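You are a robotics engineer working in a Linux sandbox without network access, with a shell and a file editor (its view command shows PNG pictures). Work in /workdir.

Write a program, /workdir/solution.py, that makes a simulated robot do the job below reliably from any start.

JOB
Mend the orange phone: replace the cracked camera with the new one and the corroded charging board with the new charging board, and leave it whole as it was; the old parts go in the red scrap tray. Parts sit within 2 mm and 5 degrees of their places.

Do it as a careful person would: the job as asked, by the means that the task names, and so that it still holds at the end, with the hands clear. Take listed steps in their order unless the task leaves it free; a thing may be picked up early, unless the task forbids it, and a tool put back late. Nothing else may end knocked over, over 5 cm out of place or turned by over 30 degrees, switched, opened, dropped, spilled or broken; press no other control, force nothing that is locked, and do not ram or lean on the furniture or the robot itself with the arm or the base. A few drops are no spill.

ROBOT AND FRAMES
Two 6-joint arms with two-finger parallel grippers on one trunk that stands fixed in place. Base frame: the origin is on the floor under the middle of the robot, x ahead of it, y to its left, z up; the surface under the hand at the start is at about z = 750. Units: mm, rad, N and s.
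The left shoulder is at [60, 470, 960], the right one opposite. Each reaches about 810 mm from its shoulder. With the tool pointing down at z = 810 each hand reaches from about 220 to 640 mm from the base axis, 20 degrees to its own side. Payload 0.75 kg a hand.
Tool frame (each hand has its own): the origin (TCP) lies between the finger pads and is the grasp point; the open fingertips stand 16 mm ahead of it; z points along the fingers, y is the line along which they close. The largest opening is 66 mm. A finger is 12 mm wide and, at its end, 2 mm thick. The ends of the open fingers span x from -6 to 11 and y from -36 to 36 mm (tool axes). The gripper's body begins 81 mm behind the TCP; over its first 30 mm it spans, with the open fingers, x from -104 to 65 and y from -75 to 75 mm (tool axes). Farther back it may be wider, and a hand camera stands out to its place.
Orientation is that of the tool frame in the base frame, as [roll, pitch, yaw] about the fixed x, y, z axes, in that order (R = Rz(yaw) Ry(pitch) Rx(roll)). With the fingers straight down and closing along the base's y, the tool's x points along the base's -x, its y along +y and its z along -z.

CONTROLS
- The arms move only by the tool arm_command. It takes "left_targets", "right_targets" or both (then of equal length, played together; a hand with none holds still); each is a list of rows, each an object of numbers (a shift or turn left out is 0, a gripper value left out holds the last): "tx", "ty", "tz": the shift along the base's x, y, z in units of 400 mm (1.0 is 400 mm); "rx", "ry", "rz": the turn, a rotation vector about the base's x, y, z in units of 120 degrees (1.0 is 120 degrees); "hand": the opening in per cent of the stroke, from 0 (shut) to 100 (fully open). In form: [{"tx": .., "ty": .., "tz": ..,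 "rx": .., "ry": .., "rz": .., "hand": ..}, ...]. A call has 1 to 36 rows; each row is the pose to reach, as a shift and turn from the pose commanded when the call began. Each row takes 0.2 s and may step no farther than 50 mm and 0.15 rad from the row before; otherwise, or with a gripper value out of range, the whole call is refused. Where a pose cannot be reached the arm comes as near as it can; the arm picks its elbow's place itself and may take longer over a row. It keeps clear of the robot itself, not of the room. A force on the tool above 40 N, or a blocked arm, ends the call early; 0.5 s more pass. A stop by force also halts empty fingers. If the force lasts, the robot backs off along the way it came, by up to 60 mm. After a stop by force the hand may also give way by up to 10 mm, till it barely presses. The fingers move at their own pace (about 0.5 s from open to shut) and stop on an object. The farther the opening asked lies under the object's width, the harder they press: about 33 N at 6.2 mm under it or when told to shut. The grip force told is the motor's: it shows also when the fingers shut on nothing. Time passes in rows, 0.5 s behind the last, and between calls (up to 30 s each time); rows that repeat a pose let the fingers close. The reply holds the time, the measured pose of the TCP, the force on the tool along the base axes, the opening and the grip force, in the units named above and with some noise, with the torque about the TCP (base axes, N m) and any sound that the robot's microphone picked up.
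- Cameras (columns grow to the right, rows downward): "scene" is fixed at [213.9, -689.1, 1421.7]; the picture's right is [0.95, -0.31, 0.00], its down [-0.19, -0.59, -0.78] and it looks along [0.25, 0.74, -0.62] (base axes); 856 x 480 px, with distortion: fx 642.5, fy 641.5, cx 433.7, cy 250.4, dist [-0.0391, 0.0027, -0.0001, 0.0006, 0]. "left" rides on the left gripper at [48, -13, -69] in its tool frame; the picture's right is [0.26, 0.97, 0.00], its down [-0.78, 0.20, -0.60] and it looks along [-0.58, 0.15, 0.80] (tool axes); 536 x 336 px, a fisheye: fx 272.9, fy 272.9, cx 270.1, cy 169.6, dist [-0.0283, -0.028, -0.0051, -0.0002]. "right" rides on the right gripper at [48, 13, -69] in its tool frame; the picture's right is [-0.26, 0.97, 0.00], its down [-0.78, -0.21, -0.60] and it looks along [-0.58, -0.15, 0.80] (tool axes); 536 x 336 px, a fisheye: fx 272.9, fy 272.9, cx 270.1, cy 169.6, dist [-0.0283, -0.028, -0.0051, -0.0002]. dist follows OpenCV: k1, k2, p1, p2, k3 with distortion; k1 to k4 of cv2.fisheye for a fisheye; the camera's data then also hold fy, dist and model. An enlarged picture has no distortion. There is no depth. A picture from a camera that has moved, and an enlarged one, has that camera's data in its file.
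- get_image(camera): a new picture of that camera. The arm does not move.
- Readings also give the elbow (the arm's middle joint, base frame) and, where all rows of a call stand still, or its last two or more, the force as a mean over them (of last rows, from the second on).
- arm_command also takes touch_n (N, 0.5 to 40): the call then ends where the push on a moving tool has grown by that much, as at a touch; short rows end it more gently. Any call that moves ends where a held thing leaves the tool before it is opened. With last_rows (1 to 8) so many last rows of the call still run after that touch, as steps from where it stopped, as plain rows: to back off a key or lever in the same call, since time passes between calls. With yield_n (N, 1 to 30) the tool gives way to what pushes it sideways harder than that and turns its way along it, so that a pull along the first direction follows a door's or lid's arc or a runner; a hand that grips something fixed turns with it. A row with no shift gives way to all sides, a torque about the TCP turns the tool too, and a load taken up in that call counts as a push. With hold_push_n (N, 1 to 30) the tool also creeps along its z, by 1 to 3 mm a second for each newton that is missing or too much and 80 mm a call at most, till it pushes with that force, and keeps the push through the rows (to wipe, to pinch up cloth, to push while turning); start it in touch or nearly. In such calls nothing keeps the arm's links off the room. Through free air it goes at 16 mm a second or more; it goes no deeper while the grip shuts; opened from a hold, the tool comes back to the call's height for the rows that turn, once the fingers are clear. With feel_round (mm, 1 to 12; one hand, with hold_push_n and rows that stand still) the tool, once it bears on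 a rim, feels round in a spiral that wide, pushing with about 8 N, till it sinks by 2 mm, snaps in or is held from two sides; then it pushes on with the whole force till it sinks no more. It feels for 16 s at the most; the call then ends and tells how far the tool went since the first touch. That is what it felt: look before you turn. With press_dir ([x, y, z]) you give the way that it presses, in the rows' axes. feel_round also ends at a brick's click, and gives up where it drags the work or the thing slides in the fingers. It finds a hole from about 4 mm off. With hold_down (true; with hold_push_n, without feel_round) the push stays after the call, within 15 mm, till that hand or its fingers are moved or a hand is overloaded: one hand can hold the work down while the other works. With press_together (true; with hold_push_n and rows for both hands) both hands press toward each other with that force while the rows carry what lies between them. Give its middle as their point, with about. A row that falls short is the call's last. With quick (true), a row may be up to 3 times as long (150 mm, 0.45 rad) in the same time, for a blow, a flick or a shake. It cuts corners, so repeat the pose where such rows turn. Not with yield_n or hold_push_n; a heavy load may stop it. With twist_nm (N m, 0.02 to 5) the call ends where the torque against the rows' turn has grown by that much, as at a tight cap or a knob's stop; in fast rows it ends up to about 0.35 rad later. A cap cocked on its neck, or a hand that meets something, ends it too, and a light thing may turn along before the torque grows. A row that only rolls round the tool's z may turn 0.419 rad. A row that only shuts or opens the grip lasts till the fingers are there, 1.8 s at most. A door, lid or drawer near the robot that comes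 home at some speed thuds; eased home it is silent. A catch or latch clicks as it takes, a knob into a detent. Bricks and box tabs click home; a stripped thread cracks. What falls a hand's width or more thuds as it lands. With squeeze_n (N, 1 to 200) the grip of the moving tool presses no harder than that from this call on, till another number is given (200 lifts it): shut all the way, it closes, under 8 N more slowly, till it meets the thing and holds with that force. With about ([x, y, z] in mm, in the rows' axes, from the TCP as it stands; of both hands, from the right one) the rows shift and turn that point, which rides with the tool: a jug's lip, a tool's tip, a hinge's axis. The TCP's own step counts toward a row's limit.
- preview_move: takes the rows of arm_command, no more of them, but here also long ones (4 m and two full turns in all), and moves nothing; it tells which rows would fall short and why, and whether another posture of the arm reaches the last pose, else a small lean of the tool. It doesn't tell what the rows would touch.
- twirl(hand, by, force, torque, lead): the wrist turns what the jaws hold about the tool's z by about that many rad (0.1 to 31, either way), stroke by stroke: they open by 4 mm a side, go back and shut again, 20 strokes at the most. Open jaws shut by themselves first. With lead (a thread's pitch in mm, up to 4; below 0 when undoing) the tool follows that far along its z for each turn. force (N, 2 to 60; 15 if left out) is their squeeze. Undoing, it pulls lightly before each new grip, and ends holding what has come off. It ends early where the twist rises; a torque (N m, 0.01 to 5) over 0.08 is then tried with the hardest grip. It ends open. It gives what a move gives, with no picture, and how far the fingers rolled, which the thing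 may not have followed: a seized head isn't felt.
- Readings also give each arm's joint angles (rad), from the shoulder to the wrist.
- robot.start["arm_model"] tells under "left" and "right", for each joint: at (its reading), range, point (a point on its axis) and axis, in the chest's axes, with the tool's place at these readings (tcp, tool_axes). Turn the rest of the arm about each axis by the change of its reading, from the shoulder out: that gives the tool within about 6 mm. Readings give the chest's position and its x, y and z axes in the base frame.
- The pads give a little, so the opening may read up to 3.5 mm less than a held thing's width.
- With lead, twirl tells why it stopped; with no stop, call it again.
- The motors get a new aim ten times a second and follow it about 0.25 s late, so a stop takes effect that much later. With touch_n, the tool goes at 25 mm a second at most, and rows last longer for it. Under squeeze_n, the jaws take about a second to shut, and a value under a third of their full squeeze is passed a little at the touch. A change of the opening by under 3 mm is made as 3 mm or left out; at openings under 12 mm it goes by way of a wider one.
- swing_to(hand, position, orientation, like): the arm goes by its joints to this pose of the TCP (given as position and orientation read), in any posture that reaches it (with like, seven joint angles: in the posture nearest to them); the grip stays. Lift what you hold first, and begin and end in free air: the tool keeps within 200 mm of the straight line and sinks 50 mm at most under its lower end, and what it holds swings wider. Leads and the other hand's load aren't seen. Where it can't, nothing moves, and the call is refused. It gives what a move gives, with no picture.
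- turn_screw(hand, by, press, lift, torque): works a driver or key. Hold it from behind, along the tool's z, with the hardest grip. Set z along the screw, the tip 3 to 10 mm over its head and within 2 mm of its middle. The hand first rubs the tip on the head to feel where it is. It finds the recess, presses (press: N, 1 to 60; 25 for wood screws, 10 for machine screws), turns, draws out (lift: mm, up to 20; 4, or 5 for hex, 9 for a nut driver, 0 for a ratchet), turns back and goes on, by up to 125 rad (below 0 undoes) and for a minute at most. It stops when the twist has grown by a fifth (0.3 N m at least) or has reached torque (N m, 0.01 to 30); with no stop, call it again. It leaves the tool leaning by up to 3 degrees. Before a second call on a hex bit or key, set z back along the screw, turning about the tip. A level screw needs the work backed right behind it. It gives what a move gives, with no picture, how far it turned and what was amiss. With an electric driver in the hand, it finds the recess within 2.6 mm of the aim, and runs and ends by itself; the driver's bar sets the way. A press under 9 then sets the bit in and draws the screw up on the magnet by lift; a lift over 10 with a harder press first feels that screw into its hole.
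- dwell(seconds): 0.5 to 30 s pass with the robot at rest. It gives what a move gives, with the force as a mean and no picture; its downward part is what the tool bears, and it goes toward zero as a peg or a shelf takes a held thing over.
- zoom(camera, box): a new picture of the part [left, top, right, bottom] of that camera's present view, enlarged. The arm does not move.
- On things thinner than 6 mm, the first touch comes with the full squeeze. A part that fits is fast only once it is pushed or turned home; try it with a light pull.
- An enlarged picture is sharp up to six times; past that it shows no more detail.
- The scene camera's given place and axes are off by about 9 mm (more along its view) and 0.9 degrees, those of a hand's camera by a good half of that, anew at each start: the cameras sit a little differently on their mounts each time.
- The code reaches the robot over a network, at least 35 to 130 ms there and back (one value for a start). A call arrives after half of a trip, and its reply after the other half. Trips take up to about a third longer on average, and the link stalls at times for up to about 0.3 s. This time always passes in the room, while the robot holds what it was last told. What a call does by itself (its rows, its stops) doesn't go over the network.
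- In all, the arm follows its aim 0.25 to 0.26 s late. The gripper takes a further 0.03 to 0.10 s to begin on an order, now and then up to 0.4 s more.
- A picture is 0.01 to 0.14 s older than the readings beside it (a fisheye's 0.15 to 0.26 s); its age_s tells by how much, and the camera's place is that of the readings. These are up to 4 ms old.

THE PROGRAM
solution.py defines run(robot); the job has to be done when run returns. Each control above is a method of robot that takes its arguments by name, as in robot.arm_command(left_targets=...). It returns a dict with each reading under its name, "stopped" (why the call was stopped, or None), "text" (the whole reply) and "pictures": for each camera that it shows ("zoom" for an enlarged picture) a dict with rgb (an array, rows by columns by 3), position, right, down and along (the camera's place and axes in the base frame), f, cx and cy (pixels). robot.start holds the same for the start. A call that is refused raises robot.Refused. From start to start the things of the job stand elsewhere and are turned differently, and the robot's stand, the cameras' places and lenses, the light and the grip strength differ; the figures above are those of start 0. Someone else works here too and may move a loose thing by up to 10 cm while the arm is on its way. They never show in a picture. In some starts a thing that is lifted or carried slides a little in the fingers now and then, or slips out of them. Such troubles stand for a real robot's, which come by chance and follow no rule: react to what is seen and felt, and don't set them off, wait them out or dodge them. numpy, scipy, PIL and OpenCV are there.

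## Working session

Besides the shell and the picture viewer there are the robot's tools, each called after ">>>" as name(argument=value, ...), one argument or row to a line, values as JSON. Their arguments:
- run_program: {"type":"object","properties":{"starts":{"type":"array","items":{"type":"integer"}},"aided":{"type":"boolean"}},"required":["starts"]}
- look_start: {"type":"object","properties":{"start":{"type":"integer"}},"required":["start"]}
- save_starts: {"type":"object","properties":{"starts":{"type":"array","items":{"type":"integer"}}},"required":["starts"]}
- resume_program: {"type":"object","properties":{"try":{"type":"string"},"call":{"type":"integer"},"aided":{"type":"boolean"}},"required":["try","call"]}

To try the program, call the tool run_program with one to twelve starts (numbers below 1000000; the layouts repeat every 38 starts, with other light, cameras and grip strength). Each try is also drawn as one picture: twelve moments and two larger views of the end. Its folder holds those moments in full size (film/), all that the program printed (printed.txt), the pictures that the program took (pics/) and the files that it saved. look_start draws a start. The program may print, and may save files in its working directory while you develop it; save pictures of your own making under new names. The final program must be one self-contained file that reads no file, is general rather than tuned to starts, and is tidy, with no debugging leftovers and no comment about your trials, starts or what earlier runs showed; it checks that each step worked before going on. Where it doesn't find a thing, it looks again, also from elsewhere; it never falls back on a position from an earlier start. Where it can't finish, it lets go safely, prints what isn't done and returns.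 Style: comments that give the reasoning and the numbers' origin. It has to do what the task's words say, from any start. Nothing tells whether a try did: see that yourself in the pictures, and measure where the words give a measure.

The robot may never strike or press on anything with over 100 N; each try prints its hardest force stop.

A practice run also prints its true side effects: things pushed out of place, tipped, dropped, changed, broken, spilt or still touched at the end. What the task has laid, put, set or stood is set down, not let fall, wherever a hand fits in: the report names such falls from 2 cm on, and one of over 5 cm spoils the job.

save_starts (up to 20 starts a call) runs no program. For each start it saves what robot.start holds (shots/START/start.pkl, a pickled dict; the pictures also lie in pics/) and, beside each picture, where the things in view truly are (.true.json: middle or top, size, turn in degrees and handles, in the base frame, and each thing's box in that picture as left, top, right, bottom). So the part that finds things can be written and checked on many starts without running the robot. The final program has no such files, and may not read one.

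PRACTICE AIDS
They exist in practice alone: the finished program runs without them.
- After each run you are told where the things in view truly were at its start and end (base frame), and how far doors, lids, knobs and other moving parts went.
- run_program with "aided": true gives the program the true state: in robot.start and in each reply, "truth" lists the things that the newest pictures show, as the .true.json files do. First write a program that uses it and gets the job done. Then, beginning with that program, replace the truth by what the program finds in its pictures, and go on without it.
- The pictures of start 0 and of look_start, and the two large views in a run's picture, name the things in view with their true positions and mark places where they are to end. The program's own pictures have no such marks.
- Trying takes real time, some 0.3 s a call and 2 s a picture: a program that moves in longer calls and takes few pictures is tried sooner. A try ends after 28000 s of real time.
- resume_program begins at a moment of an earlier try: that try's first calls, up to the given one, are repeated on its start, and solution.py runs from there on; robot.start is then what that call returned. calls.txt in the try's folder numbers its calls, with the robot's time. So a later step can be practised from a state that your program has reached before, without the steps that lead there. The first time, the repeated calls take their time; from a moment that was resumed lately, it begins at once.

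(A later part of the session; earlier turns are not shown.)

```bash
cd /workdir && cat src/c_wshapes.py src/c_xmodel.py
```

```text
# ---------------------------------------------------------------- solid models

def ring(x0, x1, y0, y1, z, radius=0.0):
    """The corners of a level rectangle, rounded by the radius."""
    if not radius:
        return np.array([(x1, y1, z), (x0, y1, z), (x0, y0, z), (x1, y0, z)], float)
    centres = ring(x0 + radius, x1 - radius, y0 + radius, y1 - radius, z)
    angles = (np.arange(4)[:, None] + np.linspace(0, 1, 5)) * np.pi / 2
    corners = (centres[:, None] + radius * np.stack([np.cos(angles), np.sin(angles), 0 * angles], -1)).reshape(-1, 3)
    return corners[norm(corners - np.roll(corners, 1, 0), axis=1) > 1e-6]


def block(x, y, z, colour, radius=0.0):
    """An upright block between these bounds."""
    return ring(*x, *y, z[0], radius), ring(*x, *y, z[1], radius), colour


def disc(x, y, radius, z, colour):
    return block((x - radius, x + radius), (y - radius, y + radius), z, colour, radius)


class Shape:
    """A rigid thing made of convex blocks, each a lower ring, an upper ring and a colour.

    A block without a colour only hides what lies behind it. The first blocks, as many as are
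    called blunt, have no edges sharp enough to measure by.
    """

    def __init__(self, name, *blocks, blunt=0, pitch=1.0):
        self.name = name
        planes, colours, edges = [], [], []
        for low, high, colour in blocks:
            planes.append(np.unique(ConvexHull(np.vstack([low, high])).equations.round(6), axis=0))
            colours += [colour or (np.nan,) * 3] * len(planes[-1])
            if colour is None or len(planes) <= blunt:
                continue
            lines = [line for rim in (low, high) for line in zip(rim, np.roll(rim, 1, 0))]
            if len(low) == 4:
                lines += zip(low, high)
            edges += [Edges.line(a, b, (0, 0, 0), pitch) for a, b in lines if norm(a - b) > 0.5]
        self.ends = np.cumsum([len(p) for p in planes])
        self.planes, self.colours, self.edges = np.vstack(planes), np.array(colours, float), Edges.join(edges)
        self.blocks = [np.vstack(b[:2]) for b in blocks]
        self.corners = np.vstack(self.blocks)
        low, high = self.corners.min(0), self.corners.max(0)
        self.foot = np.r_[(low + high)[:2] / 2, low[2]]  # the middle of its underside
        self.top, self.radius = high[2], norm((high - low)[:2]) / 2
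        self.sole = Edges.join(Edges.line(a, b, (0, 0, 0), 4.0, 0) for low, _, _ in blocks if low[0, 2] < self.foot[2] + 0.5
                               for a, b in zip(low, np.roll(low, 1, 0))).points
        self.rims = [high for _, high, colour in blocks if colour]

    def cast(self, origin, rays):
        """How far along each ray this thing is met, and on which of its planes."""
        toward = rays @ self.planes[:, :3].T
        toward[toward == 0] = 1e-12
        meets = -(self.planes[:, :3] @ origin + self.planes[:, 3]) / toward
        entries, exits = np.where(toward < 0, meets, -np.inf), np.where(toward > 0, meets, np.inf)
        depth, plane = np.full(len(rays), np.inf), np.zeros(len(rays), int)
        for first, end in zip([0, *self.ends], self.ends):
            entry = entries[:, first:end].max(1)
            nearer = (entry > 0) & (entry < exits[:, first:end].min(1)) & (entry < depth)
            depth[nearer], plane[nearer] = entry[nearer], first + entries[nearer, first:end].argmax(1)
        return depth, plane


def cast(view, scene, pixels):
    """What the models (shape, pose) put at these pixels: depth, colour and the face's normal."""
    rays = view.rays(pixels) @ view.pose[:3, :3].T
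    depth = view.pose[2, 3] / np.maximum(-rays[:, 2], 1e-3)
    colour, normal = np.tile(MAT, (len(rays), 1)).astype(float), np.tile([0.0, 0, 1], (len(rays), 1))
    for shape, place in scene:
        corners = carry(inv(view.pose) @ place, shape.corners)
        outline = view.pixels(corners)
        near = np.flatnonzero(((pixels > outline.min(0)) & (pixels < outline.max(0))).all(1) | (corners[:, 2].min() < 1))
        meets, plane = shape.cast(carry(inv(place), view.pose[:3, 3]), rays[near] @ place[:3, :3])
        nearer = meets < depth[near]
        near, plane = near[nearer], plane[nearer]
        depth[near], colour[near] = meets[nearer], shape.colours[plane]
        normal[near] = shape.planes[plane, :3] @ place[:3, :3].T
    return depth, colour, normal


def seen_edges(view, scene, edges):
    """Of these edges (station's frame), those that show in the view, with their steps in tone."""
    points = carry(inv(view.pose), edges.points)
    pixels = view.pixels(points)
    chosen = view.inside(pixels, 5) & (points[:, 2] > 20)
    edges, points, pixels = edges.only(chosen), points[chosen], pixels[chosen]
    along = unit(view.pixels(points + 0.01 * edges.along @ view.pose[:3, :3]) - pixels)
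    across = np.c_[-along[:, 1], along[:, 0]]
    depth, colour, normal = (a.reshape(3, len(edges), *a.shape[1:]) for a in
                             cast(view, scene, np.vstack([pixels - 1.5 * across, pixels, pixels + 1.5 * across])))
    chosen = (depth[1] > points[:, 2] - 0.15) & np.isfinite(colour).all((0, 2))
    thin = np.isnan(edges.step[:, 0])
    # Side faces get about half the light of top faces, but that varies, most of all on metal;
    # so a step between faces of steel, or from a light thing to the ground, may have either sign.
    shaded = tone(colour * (0.55 + 0.45 * np.clip(normal[..., 2:], 0, 1)))
    step = shaded[2] - shaded[0]
    sides = colour[[0, 2]]
    creased = ((normal[0] * normal[2]).sum(1) < 0.8) & (sides == STEEL).all((0, 2))
    chosen &= np.where(thin, (colour == MAT).all((0, 2)), creased | (norm(tone(colour[2]) - tone(colour[0]), axis=1) > 0.15))
    step[creased | (sides == MAT).all(2).any(0) & ~(sides == DARK).all(2).any(0)] = 0
    step[thin] = np.nan
    if len(edges):  # a grid line needs mat round it, and no edge shows where glare has made both sides white
        beside = view.sample(np.stack([pixels - 3 * across, pixels + 3 * across]))
        chosen &= np.where(thin, is_mat(beside).all(0), beside.min((0, 2)) < 215)
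    return Edges(edges.points, edges.along, step).only(chosen)


class Relief:
    """How high the modelled things stand over each square millimetre round a place."""

    def __init__(self, scene, middle, margin=0):
        self.corner = np.round(middle[:2]) - 400
        heights = np.zeros((800, 800), np.float32)
        for corners in sorted((carry(place, b) for shape, place in scene for b in shape.blocks), key=lambda c: c[:, 2].max()):
            cv2.fillConvexPoly(heights, cv2.convexHull(np.rint(corners[:, :2] - self.corner).astype(np.int32)), corners[:, 2].max())
        self.heights = cv2.dilate(heights, cv2.getStructuringElement(cv2.MORPH_ELLIPSE, (2 * margin + 1,) * 2))

    def __call__(self, points):
        cells = np.clip(points[..., :2] - self.corner + 0.5, 0, 799).astype(int)
        return self.heights[cells[..., 1], cells[..., 0]]

    def gap(self, points):
        """By how much the points could sink before one of them touches."""
        return (points[..., 2] - self(points)).min(-1)


# ---------------------------------------------------------------- finding a thing anywhere

def probes(shape, reach):
    """Pairs of points just inside and outside each patch of colour on the thing's top."""
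    inner, outer = [], []
    for rim in shape.rims:
        around = Edges.join(Edges.line(a, b, (0, 0, 0), 0.25, 0) for a, b in zip(rim, np.roll(rim, -1, 0)))
        around = around.only(np.linspace(0, len(around), 8 + int(len(around) / 16 / reach), endpoint=False).astype(int))
        inward = np.cross((0, 0, 1), around.along)
        inner.append(around.points + inward * min(reach, np.ptp(rim, axis=0)[:2].min() / 2.5))
        outer.append(around.points - inward * reach)
    pairs = np.stack([np.vstack(inner), np.vstack(outer)])
    above = shape.foot + (0, 0, 1e5)
    depth, plane = shape.cast(above, pairs.reshape(-1, 3) - above)
    inside, outside = np.where(np.isfinite(depth)[:, None], shape.colours[plane], -1).reshape(pairs.shape)
    chosen = np.isfinite(inside + outside).all(1) & (inside != outside).any(1)
    return pairs[:, chosen] - shape.foot, inside[chosen]


def resting(shape, yaw, spots, relief, fallen):
    """How the thing could lie with its middle over each of these spots, as (axes, middles).

    It lies level, or, if it may have fallen, leans so that its middle is as low as can be.
    """
    sole = (shape.sole - shape.foot)[::1 + len(shape.sole) // 16] * 0.9
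    sole = np.vstack([sole, sole[::2] / 2])
    level = rot((0, 0, yaw))
    under = relief(spots[:, None] + sole @ level.T)
    yield level, spots + under.max(1)[:, None] * (0, 0, 1)
    spots = spots[np.ptp(under, axis=1) > 2]
    if fallen and len(spots):
        turns = [level @ rot(tilt * rot((0, 0, k * np.pi / 4))[0]) for tilt in (0.22, 0.45, 0.7) for k in range(8)]
        heights = np.array([-relief.gap(spots[:, None] + sole @ axes.T) for axes in turns])
        for axes, height in zip(turns, heights):
            yield axes, (spots + height[:, None] * (0, 0, 1))[height < heights.min(0) + 2]


def likely_places(view, shape, middle, radius, relief, raised, fallen):
    """Where within the radius the thing might lie, the likeliest first, as (score, pose).

    Every place and turn is tried on a lattice, resting on the relief. A pair of probes scores
    if the inner one is nearer to the patch's colour than the outer one: that holds in any light.
    """
    reach = np.clip(shape.radius / 13, 1.3, 5)
    pairs, colours = probes(shape, reach)
    palette, kinds = np.unique(colours, axis=0, return_inverse=True)
    unlike = tone(view.without([view.fingers])) - tone(palette)[:, None, None]
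    unlike = norm(unlike - 0.6 * unlike.mean(3, keepdims=True), axis=3)  # brightness counts less than hue
    to_camera = inv(view.pose)

    def scores(turned, feet):
        points = (turned @ to_camera[:3, :3].T).astype(np.float32) + carry(to_camera, feet).astype(np.float32)[:, None, None]
        found = unlike[(kinds.ravel(), *view.cells(points))]
        return np.nan_to_num(np.clip((found[:, 1] - found[:, 0]) / 0.2, -1, 1), nan=0.2).mean(1)

    spots = lattice(middle * (1, 1, 0), radius + reach, 1.4 * reach)
    spots = spots[(norm((spots - middle)[:, :2], axis=1) < radius + reach) & view.inside(view.pixels(carry(to_camera, spots)), -60)]
    tries = []
    for yaw in np.linspace(0, 2 * np.pi, int(4.5 * shape.radius / reach), endpoint=False):
        for axes, feet in resting(shape, yaw, spots, relief, fallen):
            feet[:, 2] = np.maximum(feet[:, 2], raised)
            score = scores(pairs @ axes.T, feet)
            tries += [(score[k], feet[k], axes) for k in np.argsort(-score)[:4]]
    chance, places = np.random.default_rng(0), []
    tries.sort(key=lambda t: -t[0])
    for _ in range(12):
        if not tries:
            break
        score, foot, axes = tries[0]
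        tries = [t for t in tries if norm(t[1] - foot) > 4 * reach or shape.radius > 15 and norm(t[2] - axes) > 0.5]
        for size in (1, 1, 0.6, 0.6, 0.3):  # the middle of the best among nearby poses
            swing = reach / shape.radius
            nudges = size * chance.normal(size=(200, 6)) * ((reach,) * 2 + (1,) + (2 * swing * fallen,) * 2 + (swing,))
            turns = Rotation.from_rotvec(nudges[:, 3:]).as_matrix() @ axes
            near = scores(np.einsum("kij,abj->kabi", turns, pairs), foot + nudges[:, :3])
            best = np.argsort(-near)[:10]
            score, foot, axes = near[best].mean(), foot + nudges[best, :3].mean(0), rot(nudges[best, 3:].mean(0)) @ axes
        places.append((score, pose(foot, axes) @ pose(-shape.foot)))
    return sorted(places, key=lambda p: -p[0])


def measure(views, scene, shape, place, sigma, about=None):
    """Fit a thing, expected within sigma (its own axes) of a place: its pose and share of edges."""
    about = pose(shape.foot) if about is None else about
    for search in (True, False):
        frame, edges = place @ about, shape.edges.moved(place)
        sightings = [(view, inv(view.pose) @ frame, seen_edges(view, scene + [view.fingers, (shape, place)], edges).moved(inv(frame)))
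                     for view in views]
        found, share, _ = fit_edges(sightings, sigma, search=search)
        place = frame @ found @ inv(about)
    return place, share * min(1, sum(len(s[2]) for s in sightings) / 30)


# ---------------------------------------------------------------- what the things look like

GRID = 25.0  # the mat's squares
STROKE = 66.0
TIP = 16.0  # the fingertips' place along the tool's z
TIPS = np.array([3.1, 0, TIP])  # their middle; they are 10 mm wide
MAT, ORANGE, DARK, GREY = (90, 160, 205), (255, 130, 55), (35, 35, 38), (95, 95, 95)
RED, WHITE, STEEL, GREEN = (215, 55, 45), (235, 230, 225), (190, 180, 165), (45, 85, 60)
BLUE, COPPER, YELLOW = (35, 75, 170), (215, 125, 35), (235, 200, 70)


def finger_edges(opening):
    """The fingers' outline as the hand camera sees it: tip, far side and back, by triangulation."""
    edges = []
    for side in (-1, 1):
        def point(x, y, z):
            return x, side * (opening / 2 + y), z
        lines = [(point(8.16, 0, TIP), point(-1.94, 0, TIP)),
                 (point(-1.94, 0, TIP), point(-14.73, 3.55, -20)),
                 (point(12.69, 15.1, -10), point(8.16, 1.28, TIP))]
        edges += [Edges.line(*line[::-side], (-1, -1, -1), pitch) for line, pitch in zip(lines, (0.4, 1.0, 1.0))]
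    return Edges.join(edges)


def finger_shape(opening):
    """What the fingers hide, with a little to spare."""
    blocks = []
    for side in (-1, 1):
        low, high = ring(-2.6, 8.9, -0.6, 2.2, TIP + 0.6), ring(-29.5, 23, 6.5, 45, -58)
        blocks.append([(rim + [0, opening / 2, 0]) * [1, side, 1] for rim in (low, high)] + [None])
    return Shape("fingers", *blocks)


def hand_points(opening):
    """Points on the fingers' edges, the hand camera and the gripper's body, to keep clear of things."""
    rises = np.array([0, 2, 4, 7, 10, 14, 18, 23, 28, 34, 42])[:, None, None]
    across, outward = np.array([(0, 0), (0.5, 0), (1, 0), (0, 1), (0.25, 1), (0.5, 1), (0.75, 1), (1, 1)]).T[:, None, :, None]
    x = -2 + 10.2 * across + rises * (0.53 * across - 0.36)
    y = (opening / 2 + 0.1 * rises + outward * (2 + 0.42 * rises)) * np.array([-1, 1])
    fingers = np.stack(np.broadcast_arrays(x, y, TIP - rises), -1).reshape(-1, 3)
    return np.vstack([fingers, ring(26, 70, -35, 35, -66, 20), ring(-104, 65, -75, 75, -81)])


def grid_edges(middle, half):
    lines = []
    for k in (0, 1):
        for place in np.arange(GRID * np.ceil((middle[k] - half) / GRID), middle[k] + half, GRID):
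            ends = np.array([[place, middle[1 - k] - half, 0], [place, middle[1 - k] + half, 0]])
            lines.append(Edges.line(*(ends[:, [1, 0, 2]] if k else ends), [np.nan] * 3, 4.0))
    return Edges.join(lines)


def mirrored(*blocks, axis=1):
    flip = np.where(np.arange(3) == axis, -1, 1)
    return blocks + tuple((low * flip, high * flip, colour) for low, high, colour in blocks)


def label(x, y, z, colour):
    return block(x, y, (z - 0.1, z), colour)


# The phone's parts as they sit in it, measured by triangulation from many hand-camera pictures:
# the origin lies on the mat under the phone's middle, and x points to the camera's end.
HOLDER = Shape("holder", block((-85, 85), (-51, 51), (0, 8), GREY, 6), block((-67, 67), (-32, 32), (31.6, 32.3), DARK, 8),
               *mirrored(*mirrored(block((17, 27), (32.4, 38.2), (31.6, 32), RED), block((17, 27), (32, 39), (8, 29), None),
                                   disc(78, 44, 5, (8, 9), None)), axis=0), blunt=1, pitch=1.5)
CHASSIS = Shape("chassis", block((-65, 65), (-30, 30), (32.6, 32.7), STEEL, 6),
                *mirrored(block((-62.1, -61.1), (8, 24), (32.7, 33.5), DARK), block((-41.4, -39.8), (8, 24), (32.7, 33.4), DARK),
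                          block((-60.9, -41.8), (24.3, 27), (32.7, 33.4), DARK), block((-37.7, -36.2), (8, 27), (32.7, 33.4), DARK),
                          block((26.2, 27.7), (8, 27), (32.7, 33.4), DARK), block((-30, 20), (27.3, 31), (32.7, 33.2), DARK)),
                *mirrored(block((64.4, 66), (-20, 20), (32.7, 33.2), DARK), axis=0),
                block((30, 44.8), (-27, 27), (32.7, 33.5), GREEN), block((57.3, 62), (-27, 27), (32.7, 33.5), GREEN),
                block((40, 60), (-27, 10.7), (32.7, 33.5), GREEN), block((40, 60), (23.3, 27), (32.7, 33.5), GREEN),
                block((44, 59), (-14, 4), (33.5, 34.8), STEEL), block((34, 46), (-25, -16), (33.5, 34.6), STEEL),
                block((31, 35), (-6, 6), (33.5, 34.2), DARK), pitch=1.5)
CAMERA = Shape("camera", block((45.1, 56.9), (11.1, 22.9), (32.7, 36.6), STEEL), disc(51, 17, 4.5, (36.6, 37.5), DARK), pitch=0.5)
BOARD = Shape("board", block((-60.7, -41.7), (-24, 24), (32.8, 33.5), BLUE), block((-52.5, -43.5), (-10, 10), (33.5, 36.4), STEEL),
              block((-62, -54.2), (-4, 4), (33.5, 36.1), STEEL), label((-41.7, 18.3), (-6, 6), 32.95, COPPER))
COVER = Shape("cover", block((28, 64), (-29, 29), (33.1, 37.8), DARK, 1), label((32, 60), (-17, 8), 38, STEEL),
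              label((32, 49), (-25, -10), 38, STEEL))
BATTERY = Shape("battery", block((-36, 26), (-27, 27), (33.5, 37.6), DARK, 1.5), label((11.7, 25.1), (-25, 25), 38.1, YELLOW),
                label((-29.1, -21.6), (-21.6, 10), 38.1, WHITE))
SPEAKER = Shape("speaker", block((-63.6, -37.7), (-29, 29), (33.1, 37.8), DARK, 1), label((-58.5, -44.5), (6.1, 24.2), 38, STEEL),
                label((-59.5, -53.5), (-7.8, -3.8), 38, STEEL), label((-59.5, -53.5), (-15.8, -11.8), 38, STEEL))
BACK = Shape("back", block((-67, 67), (-32, 32), (33.1, 39), ORANGE, 8), disc(51, 17, 7, (39.4, 39.55), WHITE),
             disc(51, 17, 5, (39.55, 39.6), None), disc(55, 4, 2, (39.4, 39.5), WHITE))
# The tray's edges are rounded, so its outline lies a little inside its 100 x 124 x 20 mm.
TRAY = Shape("tray", block((-46, 46), (-58, 58), (0, 4), RED), *mirrored(block((-43, 43), (57.5, 61.3), (1.8, 19.2), RED)),
             *mirrored(block((45.5, 49.3), (-55, 55), (1.8, 19.2), RED),
                       *mirrored(block((42, 50), (54, 62), (0, 20), None)), axis=0), pitch=2.0)
SHAPES = {s.name: s for s in (HOLDER, CHASSIS, CAMERA, BOARD, COVER, BATTERY, SPEAKER, BACK, TRAY)}  #DEV
```

```bash
cd /workdir && cat src/d_arm.py src/e_hand.py
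```

```text
# ---------------------------------------------------------------- arm

JOINTS = [0, 1, 3, 4, 5, 6]  # of the seven readings; the third is no joint
STIFFNESS = np.array([45, 280, 240, 11, 39, 12]) * 1e3  # N mm / rad, from presses on the mat
# A joint moves only while its aim lies outside this band (rad) round it, measured by small steps.
BAND = np.array([4.8, 13.6, 6.7, 1.3, 1.8, 5.7]) * 1e-3
# The arm's weight shifts the bands' middles, by so much for each mm that the tool stands out from the joint.
SAG = np.array([0, 43.5, 30, 82, 88, 0]) * 1e-6
IDLE = np.array([1, 1, 1.5, 3, 1, 5]) * 1e-3  # rad, each worth about half a millimetre
SCATTER = spread(0.5, 0.13)  # by this much the same move ends elsewhere each time
ROW = spread(45, 7.5)  # the longest step that is asked of one row
ELBOW_LEAST = 0.5  # rad; the elbow is straight at 0.2, and near that it answers poorly
WRIST = 200.0  # from the TCP back to the wrist
FULL_REACH = 600.0  # from shoulder to wrist, with the elbow bent that little
REACH = FULL_REACH - 10  # what is planned with, since corrections need some room
TABLE = 750.0


class Arm:
    """One arm: its kinematics, what its pictures have taught about them, and exact moves.

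    Poses are in the station's frame. The readings are some degrees off, which is modelled by
    offsets of the joints, the base and the hand; what is left at the last look is added as it is.
    """

    def __init__(self, robot, side, sounds):
        self.robot, self.side, self.sounds = robot, side, sounds
        model, chest = robot.start["arm_model"][side], np.array(robot.start["chest position"])
        self.zero = np.array(model["at"])[JOINTS]
        self.points = np.array(model["point"])[JOINTS] + chest
        self.axes = unit(np.array(model["axis"])[JOINTS])
        self.home = pose(model["tcp"] + chest, Rotation.from_matrix(np.transpose(model["tool_axes"])).as_matrix())
        self.read(robot.start)
        self.aim = self.q.copy()
        self.bias = np.zeros(6)  # what SAG misses, learned on the way
        self.base = flat(0, 0, -TABLE)  # the base frame in the station's frame
        self.errors = np.zeros(18)
        self.rest = np.zeros(6)
        self.looks = []
        camera = View(robot.start["pictures"][side]).pose
        self.mount = inv(self.reading) @ camera

    # -- kinematics

    def forward(self, q):
        """The tool's pose in the base frame by the readings q, and its Jacobian."""
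        motion, points, axes = np.eye(4), [], []
        for point, axis, angle in zip(self.points, self.axes, q - self.zero):
            points.append(carry(motion, point))
            axes.append(motion[:3, :3] @ axis)
            turn = rot(axis * angle)
            motion = motion @ pose(point - turn @ point, turn)
        tool = motion @ self.home
        return tool, np.vstack([np.cross(axes, tool[:3, 3] - np.array(points)).T, np.transpose(axes)])

    def modelled(self, q, errors):
        tool, jacobian = self.forward(q + errors[:6])
        base = small(errors[6:12]) @ self.base
        return base @ tool @ small(errors[12:]), np.kron(np.eye(2), base[:3, :3]) @ jacobian

    def truly(self, q):
        tool, jacobian = self.modelled(q, self.errors)
        return shifted(tool, self.rest), jacobian

    @property
    def tool(self):
        return self.truly(self.q)[0]

    def solve(self, goal, q=None, model=None):
        """The readings at which the tool is at goal; None if the arm does not reach it."""
        q = np.array(self.q if q is None else q)
        if model is None:
            model, q[2] = self.truly, max(q[2], ELBOW_LEAST)
        scale = np.array([1, 1, 1, 200, 200, 200])
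        for _ in range(40):
            tool, jacobian = model(q)
            miss, jacobian = gap(goal, tool) * scale, jacobian * scale[:, None]
            if norm(miss) < 0.01:
                return q
            step = np.linalg.solve(jacobian.T @ jacobian + np.eye(6), jacobian.T @ miss)
            q += step * min(1, 0.2 / abs(step).max())
        return None

    @property
    def shoulder(self):
        return carry(small(self.errors[6:12]) @ self.base, self.points[1]) + self.rest[:3]

    def reach(self, tools):
        """From the shoulder to the wrist, for each of these poses."""
        return tools[..., :3, :] @ inv(small(self.errors[12:])) @ (0, 0, -WRIST, 1) - self.shoulder

    def strain(self, tools):
        """How awkward each of these poses is for the arm; infinite where it is out of bounds."""
        reach = self.reach(tools)
        stretch, heading, lean = norm(reach, axis=-1), heading_of(tools), np.arccos(np.clip(-tools[..., 2, 2], -1, 1))
        skew = heading - np.arctan2(reach[..., 1], reach[..., 0]) / 2
        strain = (np.maximum(stretch - 565, 0) / 20) ** 2 + (lean / (14 * DEG)) ** 2 + (skew / (70 * DEG)) ** 2
        return np.where((stretch > 300) & (stretch < REACH) & (abs(heading) < 102 * DEG) & (lean < 48 * DEG), strain, np.inf)

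    def learn(self, tool):
        """Take in that the tool is now seen to be at this pose."""
        fresh = all(abs(q - self.q).max() > 0.06 for q, _ in self.looks)
        if fresh:
            self.looks = self.looks[-24:] + [(self.q.copy(), tool)]
            expected = np.r_[np.array([2, 1, 1, 5, 3, 5]) * DEG, spread((15, 15, 5), (0.3, 0.3, 2)), spread(3, 1)]

            def misses(scaled):
                return np.concatenate([gap(seen, self.modelled(q, scaled * expected)[0]) / spread(0.5, 0.15)
                                       for q, seen in self.looks] + [scaled])
            self.errors = least_squares(misses, self.errors / expected, max_nfev=4).x * expected
        self.rest = gap(tool, self.modelled(self.q, self.errors)[0])

    # -- calls

    def read(self, reply):
        side = self.side
        axes = Rotation.from_euler("xyz", reply[side + "_orientation"]).as_matrix()
        self.reading = pose(reply[side + "_position"], axes)
        # The pose is told ten times as finely as the angles, so they are worked back from it.
        rough = np.array(reply[side + "_joint angles"])[JOINTS]
        q = self.solve(self.reading, rough, self.forward)
        self.q = rough if q is None else q
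        self.force = np.array(reply[side + "_wrist_force"])
        self.opening = reply[side + "_opening"]
        self.listen(reply)

    def listen(self, reply):
        for line in reply["text"].splitlines():
            if line.startswith("heard: "):
                self.sounds += line[len("heard: "):].split(", ")

    def call(self, control, **arguments):
        try:
            reply = control(**arguments)
        except self.robot.Refused as refusal:
            raise Mishap(f"the {self.side} arm refused a move: {refusal}") from None
        self.read(reply)
        return reply

    def swing(self, goal):
        """Go to a pose of the base frame by the joints, after which the aim is known exactly."""
        angles = Rotation.from_matrix(goal[:3, :3]).as_euler("xyz")
        self.call(self.robot.swing_to, hand=self.side, position=goal[:3, 3].tolist(), orientation=angles.tolist())
        aim = self.solve(goal, self.q, self.forward)
        self.aim = self.q.copy() if aim is None else aim

    def reset(self):
        """Learn the aim anew where the arm stands; a stop leaves it in doubt."""
        self.swing(self.forward(self.q + self.lead(0))[0])

    def send(self, aims, opening=None):
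        """Play a row for each of these aims (joint angles), and more where they lie far apart."""
        steps = []
        for start, end in zip([self.aim] + aims, aims):
            change = gap(self.forward(end)[0], self.forward(start)[0]) / ROW
            count = 1 + int(max(norm(change[:3]), norm(change[3:])))
            steps += [start + (end - start) * k / count for k in range(1, count + 1)]
        for first in range(0, len(steps), 36):
            start, rows = self.forward(self.aim)[0], []
            for aim in steps[first:first + 36]:
                change = gap(self.forward(aim)[0], start) / spread(400, 120)
                rows.append(dict(zip(("tx", "ty", "tz", "rx", "ry", "rz"), change.tolist())))
                if opening is not None:
                    rows[-1]["hand"] = float(np.clip(100 * opening / STROKE, 0, 100))
            reply = self.call(self.robot.arm_command, **{self.side + "_targets": rows})
            self.aim = aim
            if reply["stopped"] or "out of reach" in reply["text"]:
                self.aim = self.q + np.clip(0, self.lead(-1), self.lead(1))
                raise Mishap(reply["stopped"] or "a row fell short")

    def fingers(self, opening):
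        """Open or shut the fingers with the arm at ease, so that the jolt does not move it."""
        self.send([self.q + self.lead(0)] * 3, opening)

    # -- exact moves

    def lead(self, way, q=None):
        """How far the aims must lie from the joints for these to move this way (-1, 0 or 1 each)."""
        return SAG * self.forward(self.q if q is None else q)[1][2] + self.bias + way * BAND

    def follow(self, path, opening=None, free=True, least=IDLE):
        """Go along these readings, with each joint's aim leading it by its friction band.

        A joint that has less than the least to go is left where it sticks, or keeps its lead.
        """
        last = ([self.q] + path)[-2]
        path = np.array([self.q, *path[:-1], *(path[-1] + share * (last - path[-1]) for share in (0.35, 0.12, 0))])  # ease in
        way, turned, aims = np.zeros(6), path[0], []
        for k in range(1, len(path)):
            ahead = path[k:] - path[k - 1]
            beyond = abs(ahead) > least
            onward = np.where(beyond.any(0), np.sign(ahead[beyond.argmax(0), range(6)]), way)
            way, turned = onward, np.where(onward == way, turned, path[k - 1])
            if not aims:
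                aims.append(path[0] + self.lead(way))  # take up the slack first, so that the path is straight
            aims.append(path[k] + self.lead(way, path[k]))
        self.send(aims + [aims[-1]], opening)
        if free:  # from the joints that have surely moved; slowly, since one move is mostly scatter
            self.bias += 0.06 * (path[-1] - self.q) * (abs(path[-1] - turned) > 0.006)
        note("follow", self.side, path[0], path[-1], self.q, way, turned, free, len(path), np.r_[self.bias, BAND], self.forward(self.q)[1][2])  #DEV

    def path(self, goals, pace):
        """The readings along straight lines through these poses, bent inward where the arm is too short."""
        path, now, q = [], self.tool, self.q
        for goal in goals:
            change = gap(goal, now)
            count = int(np.ceil(max(norm(change[:3]) / pace, norm(change[3:]) / 0.08, 1)))
            for k in range(1, count + 1):
                tool = shifted(now, change * k / count)
                reach = self.reach(tool)
                q = self.solve(shifted(tool, unit(reach) * min(0, FULL_REACH - norm(reach))), q)
                if q is None or q[2] < ELBOW_LEAST - 0.15:
                    raise Mishap("a place is out of the arm's reach")
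                path.append(q)
            now = goal
        return path

    def move(self, *goals, pace=25.0, opening=None, free=True):
        """Go along straight lines through these poses, pace mm a row."""
        self.follow(self.path(goals, pace), opening, free)

    def slant(self):
        """The way the tool goes, for each mm of height, when the shoulder alone turns."""
        way = self.truly(self.q)[1][:, 1]
        return way / way[2]

    def settle(self, goal, within, tries, slanted=False, free=True):
        """Nudge the joints till the tool is within these bounds (mm, rad) of the goal.

        Every joint that is moved misses a little, so as few as will do are moved. With slanted,
        what counts sideways is how far the tool is from the shoulder's arc through the goal.
        """
        measure = np.eye(6)
        measure[:2, 2] = -self.slant()[:2] * slanted
        measure /= within[:, None]
        for attempt in range(tries + 1):
            tool, jacobian = self.truly(self.q)
            miss, jacobian = measure @ gap(goal, tool), measure @ jacobian
            if abs(miss).max() < 1 or attempt == tries:
                note("settle", attempt, miss * within)  #DEV
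                return abs(miss).max() < 1
            scatter = inv(self.forward(self.q)[1]) * SCATTER
            options = []
            for pattern in range(1, 64):
                chosen = [j for j in range(6) if pattern >> j & 1]
                step = np.zeros(6)
                step[chosen] = np.linalg.lstsq(jacobian[:, chosen], miss, rcond=None)[0]
                cost = norm(miss - jacobian @ step) ** 2 + norm(jacobian[:, chosen] @ scatter[chosen]) ** 2
                options.append((cost, pattern, step))
            self.follow([self.q + min(options)[2]], free=free, least=1e-4)

    def sink(self, depth):
        """Go down by the shoulder alone: the other joints stick, so the tool cannot stray sideways."""
        turn = -np.eye(6)[1] * depth / self.truly(self.q)[1][2, 1]
        self.follow([self.q + share * turn for share in (0.35, 0.7, 1)], free=False, least=1e-4)

    def bear(self, forces):
        """Push straight down with the fingertips, harder step by step (N), till a snap is heard.

        The joints' known stiffness gives the force far better than the readings do.
        """
        q, snaps = self.q, self.sounds.count("snap")
        tool, jacobian = self.truly(q)
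        give = jacobian.T @ np.r_[0, 0, -1, np.cross(tool[:3, :3] @ TIPS, (0, 0, -1))] / STIFFNESS
        for force in forces:
            aim = q + force * give + self.lead(np.clip(force * give / BAND, -1, 1))
            self.send([(self.aim + aim) / 2] + [aim] * 3)
            note("bear", force, gap(self.tool, tool)[:3], self.force)  #DEV
            if self.sounds.count("snap") > snaps:
                return
        self.send([(self.aim + self.q + self.lead(0)) / 2] + [self.q + self.lead(0)] * 2)


# ---------------------------------------------------------------- looking with a hand

# Boxes of the hand camera's picture; the fingertips are near column 268, row 105.
WIDE, MIDDLE = [70, 20, 470, 280], [120, 10, 420, 200]
SWING_HEIGHT = 125.0  # a swing may dip by 50 mm, and the fingertips must still clear the phone


def facing(heading, lean=0.0):
    """The tool's axes with the fingers down, or leaning so that they point a little ahead."""
    return rot((0, 0, heading)) @ rot((0, -lean, 0)) @ DOWN


class Hand(Arm):
    """An arm that tells from its camera where its tool truly is."""

    def __init__(self, robot, side, sounds):
        super().__init__(robot, side, sounds)
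        picture = robot.start["pictures"][side]
        self.centre, self.f, self.size = (picture["cx"], picture["cy"]), picture["f"], np.array(picture["rgb"].shape[1::-1])
        self.sign = 1 if side == "left" else -1
        self.looked = None  # the tool's pose at the last look
        self.calibrated = False

    def view(self, box):
        reply = self.robot.zoom(camera=self.side, box=box)
        self.listen(reply)
        view = View(reply["pictures"]["zoom"])
        self.attach([view])
        return view

    def attach(self, views):
        for view in views:
            view.pose, view.fingers = self.tool @ self.mount, (finger_shape(self.opening), self.tool)

    def box(self, point, radius):
        """The part of the fisheye's picture that shows this much round a point."""
        ray = carry(inv(self.tool @ self.mount), point)
        half = np.clip(self.f * radius / norm(ray), 90, 150) * np.array([1, 0.7])
        middle = np.clip(self.centre + self.f * unit(ray[:2]) * np.arccos(unit(ray)[2]), half, self.size - half)
        return [int(v) for v in np.r_[middle - half, middle + half]]

    def park(self):
        """Rise clear of the bench and go to the robot's side, out of the other arm's way."""
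        if self.tool[2, 3] < SWING_HEIGHT:
            self.move(shifted(self.tool, (0, 0, SWING_HEIGHT - self.tool[2, 3])))
        self.swing(pose((300, 300 * self.sign, 1050), DOWN))

    def enter(self, point):
        """Swing in over the bench and come down to where the grid round this point shows well."""
        high, low = self.gaze(point, SWING_HEIGHT, 0), self.gaze(point, 80, 0)
        q = None if high is None or low is None else self.solve(high)
        if q is None:
            raise Mishap("a place is out of the arm's reach")
        self.swing(self.forward(q)[0])
        self.move(low)
        self.looked = None
        if not self.calibrated:
            self.calibrate()

    def calibrate(self):
        """Find where the camera sits on the hand from the outline of the fingers."""
        corner = pose(self.mount[:3, 3])
        ahead = inv(self.mount) @ corner
        sightings = []
        for opening in (40, STROKE):
            self.fingers(opening)
            for box in (WIDE, MIDDLE):
                sightings.append((self.view(box), ahead, finger_edges(self.opening).moved(inv(corner))))
        found, share, error = fit_edges(sightings, spread((6, 4, 5), 0.5))
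        note("mount", inv(ahead @ found @ inv(corner))[:3, 3], six(found)[3:] / DEG, share, error[:3], error[3:] / DEG)  #DEV
        if share < 0.7:
            raise Mishap("the fingers do not stand out from what is behind them")
        self.mount, self.calibrated = inv(ahead @ found @ inv(corner)), True

    def align(self, views, tool, edges, scene, sigma, search=True):
        """Fit the tool's pose, from a guess, to these edges: the pose and the share of them seen."""
        self.rest = gap(tool, self.modelled(self.q, self.errors)[0])
        self.attach(views)
        sightings = [(view, inv(self.mount), seen_edges(view, scene + [view.fingers], edges).moved(inv(tool))) for view in views]
        found, share, _ = fit_edges(sightings, sigma, search=search)
        return tool @ inv(found), share * min(1, sum(len(s[2]) for s in sightings) / 60)

    def locate(self, fixed, scene, boxes):
        """Look, and correct the tool's pose by the mat's grid and the things that stand fast."""
        views, guess = [self.view(box) for box in boxes], self.tool
        things = Edges.join(shape.edges.moved(place) for shape, place in fixed)
        edges = Edges.join([things, grid_edges(guess[:2, 3], 70 + guess[2, 3])])
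        way = np.inf if self.looked is None else norm(gap(guess, self.looked) / spread(50, 15))
        tool, share = self.align(views, guess, edges, scene, spread(1, 0.35) * min(1 + way, 4.5)) if self.looks else (guess, 0)
        # The bare readings may be 12 mm and 10 degrees off. A right fit shows about 0.8 of the edges, a wrong one 0.4.
        for sought, sigma in ((edges, spread(6, 2.5)), (things, spread(8, 3)), (edges, spread(6, 5))):
            if share < (0.6 if self.looks else 0.75):
                other = self.align(views, self.align(views, guess, sought, scene, sigma)[0], edges, scene, spread(2, 0.7))
                tool, share = other if other[1] > share + 0.08 else (tool, share)
        if norm(tool[:3, 3] - guess[:3, 3]) > 0.7:  # other edges are hidden from there
            tool, share = self.align(views, tool, edges, scene, spread(1, 0.35), False)
        note("located", self.side, tool[:3, 3], gap(tool, guess)[:3], gap(tool, guess)[3:] / DEG, round(share, 2))  #DEV
        if share < (0.45 if self.looks else 0.6):
            self.rest = gap(guess, self.modelled(self.q, self.errors)[0])
            raise Mishap("the mat's grid is not to be seen")
        self.learn(tool)
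        self.looked = tool
        self.attach(views)
        for view in views:  #DEV
            note("view", view, self.tool, self.opening)  #DEV
        return views

    def gaze(self, point, height, turn):
        """A pose, the fingertips at this height, from which the point shows between the fingers.

        The hand faces the point from the shoulder's side, or from this far round it.
        """
        toward = point - self.shoulder
        axes = facing(np.arctan2(toward[1], toward[0]) + turn)
        camera = self.mount[:3, 3]
        drop = height - point[2] + TIP - camera[2]
        for slope in np.arange(0.6, 1.5, 0.1):  # ahead over down; the tips themselves are at 0.5
            tool = pose(point - axes @ (camera + drop * np.array([-slope, -camera[1] / 85, 1])), axes)
            if np.isfinite(self.strain(tool)):
                return tool
        return None
```

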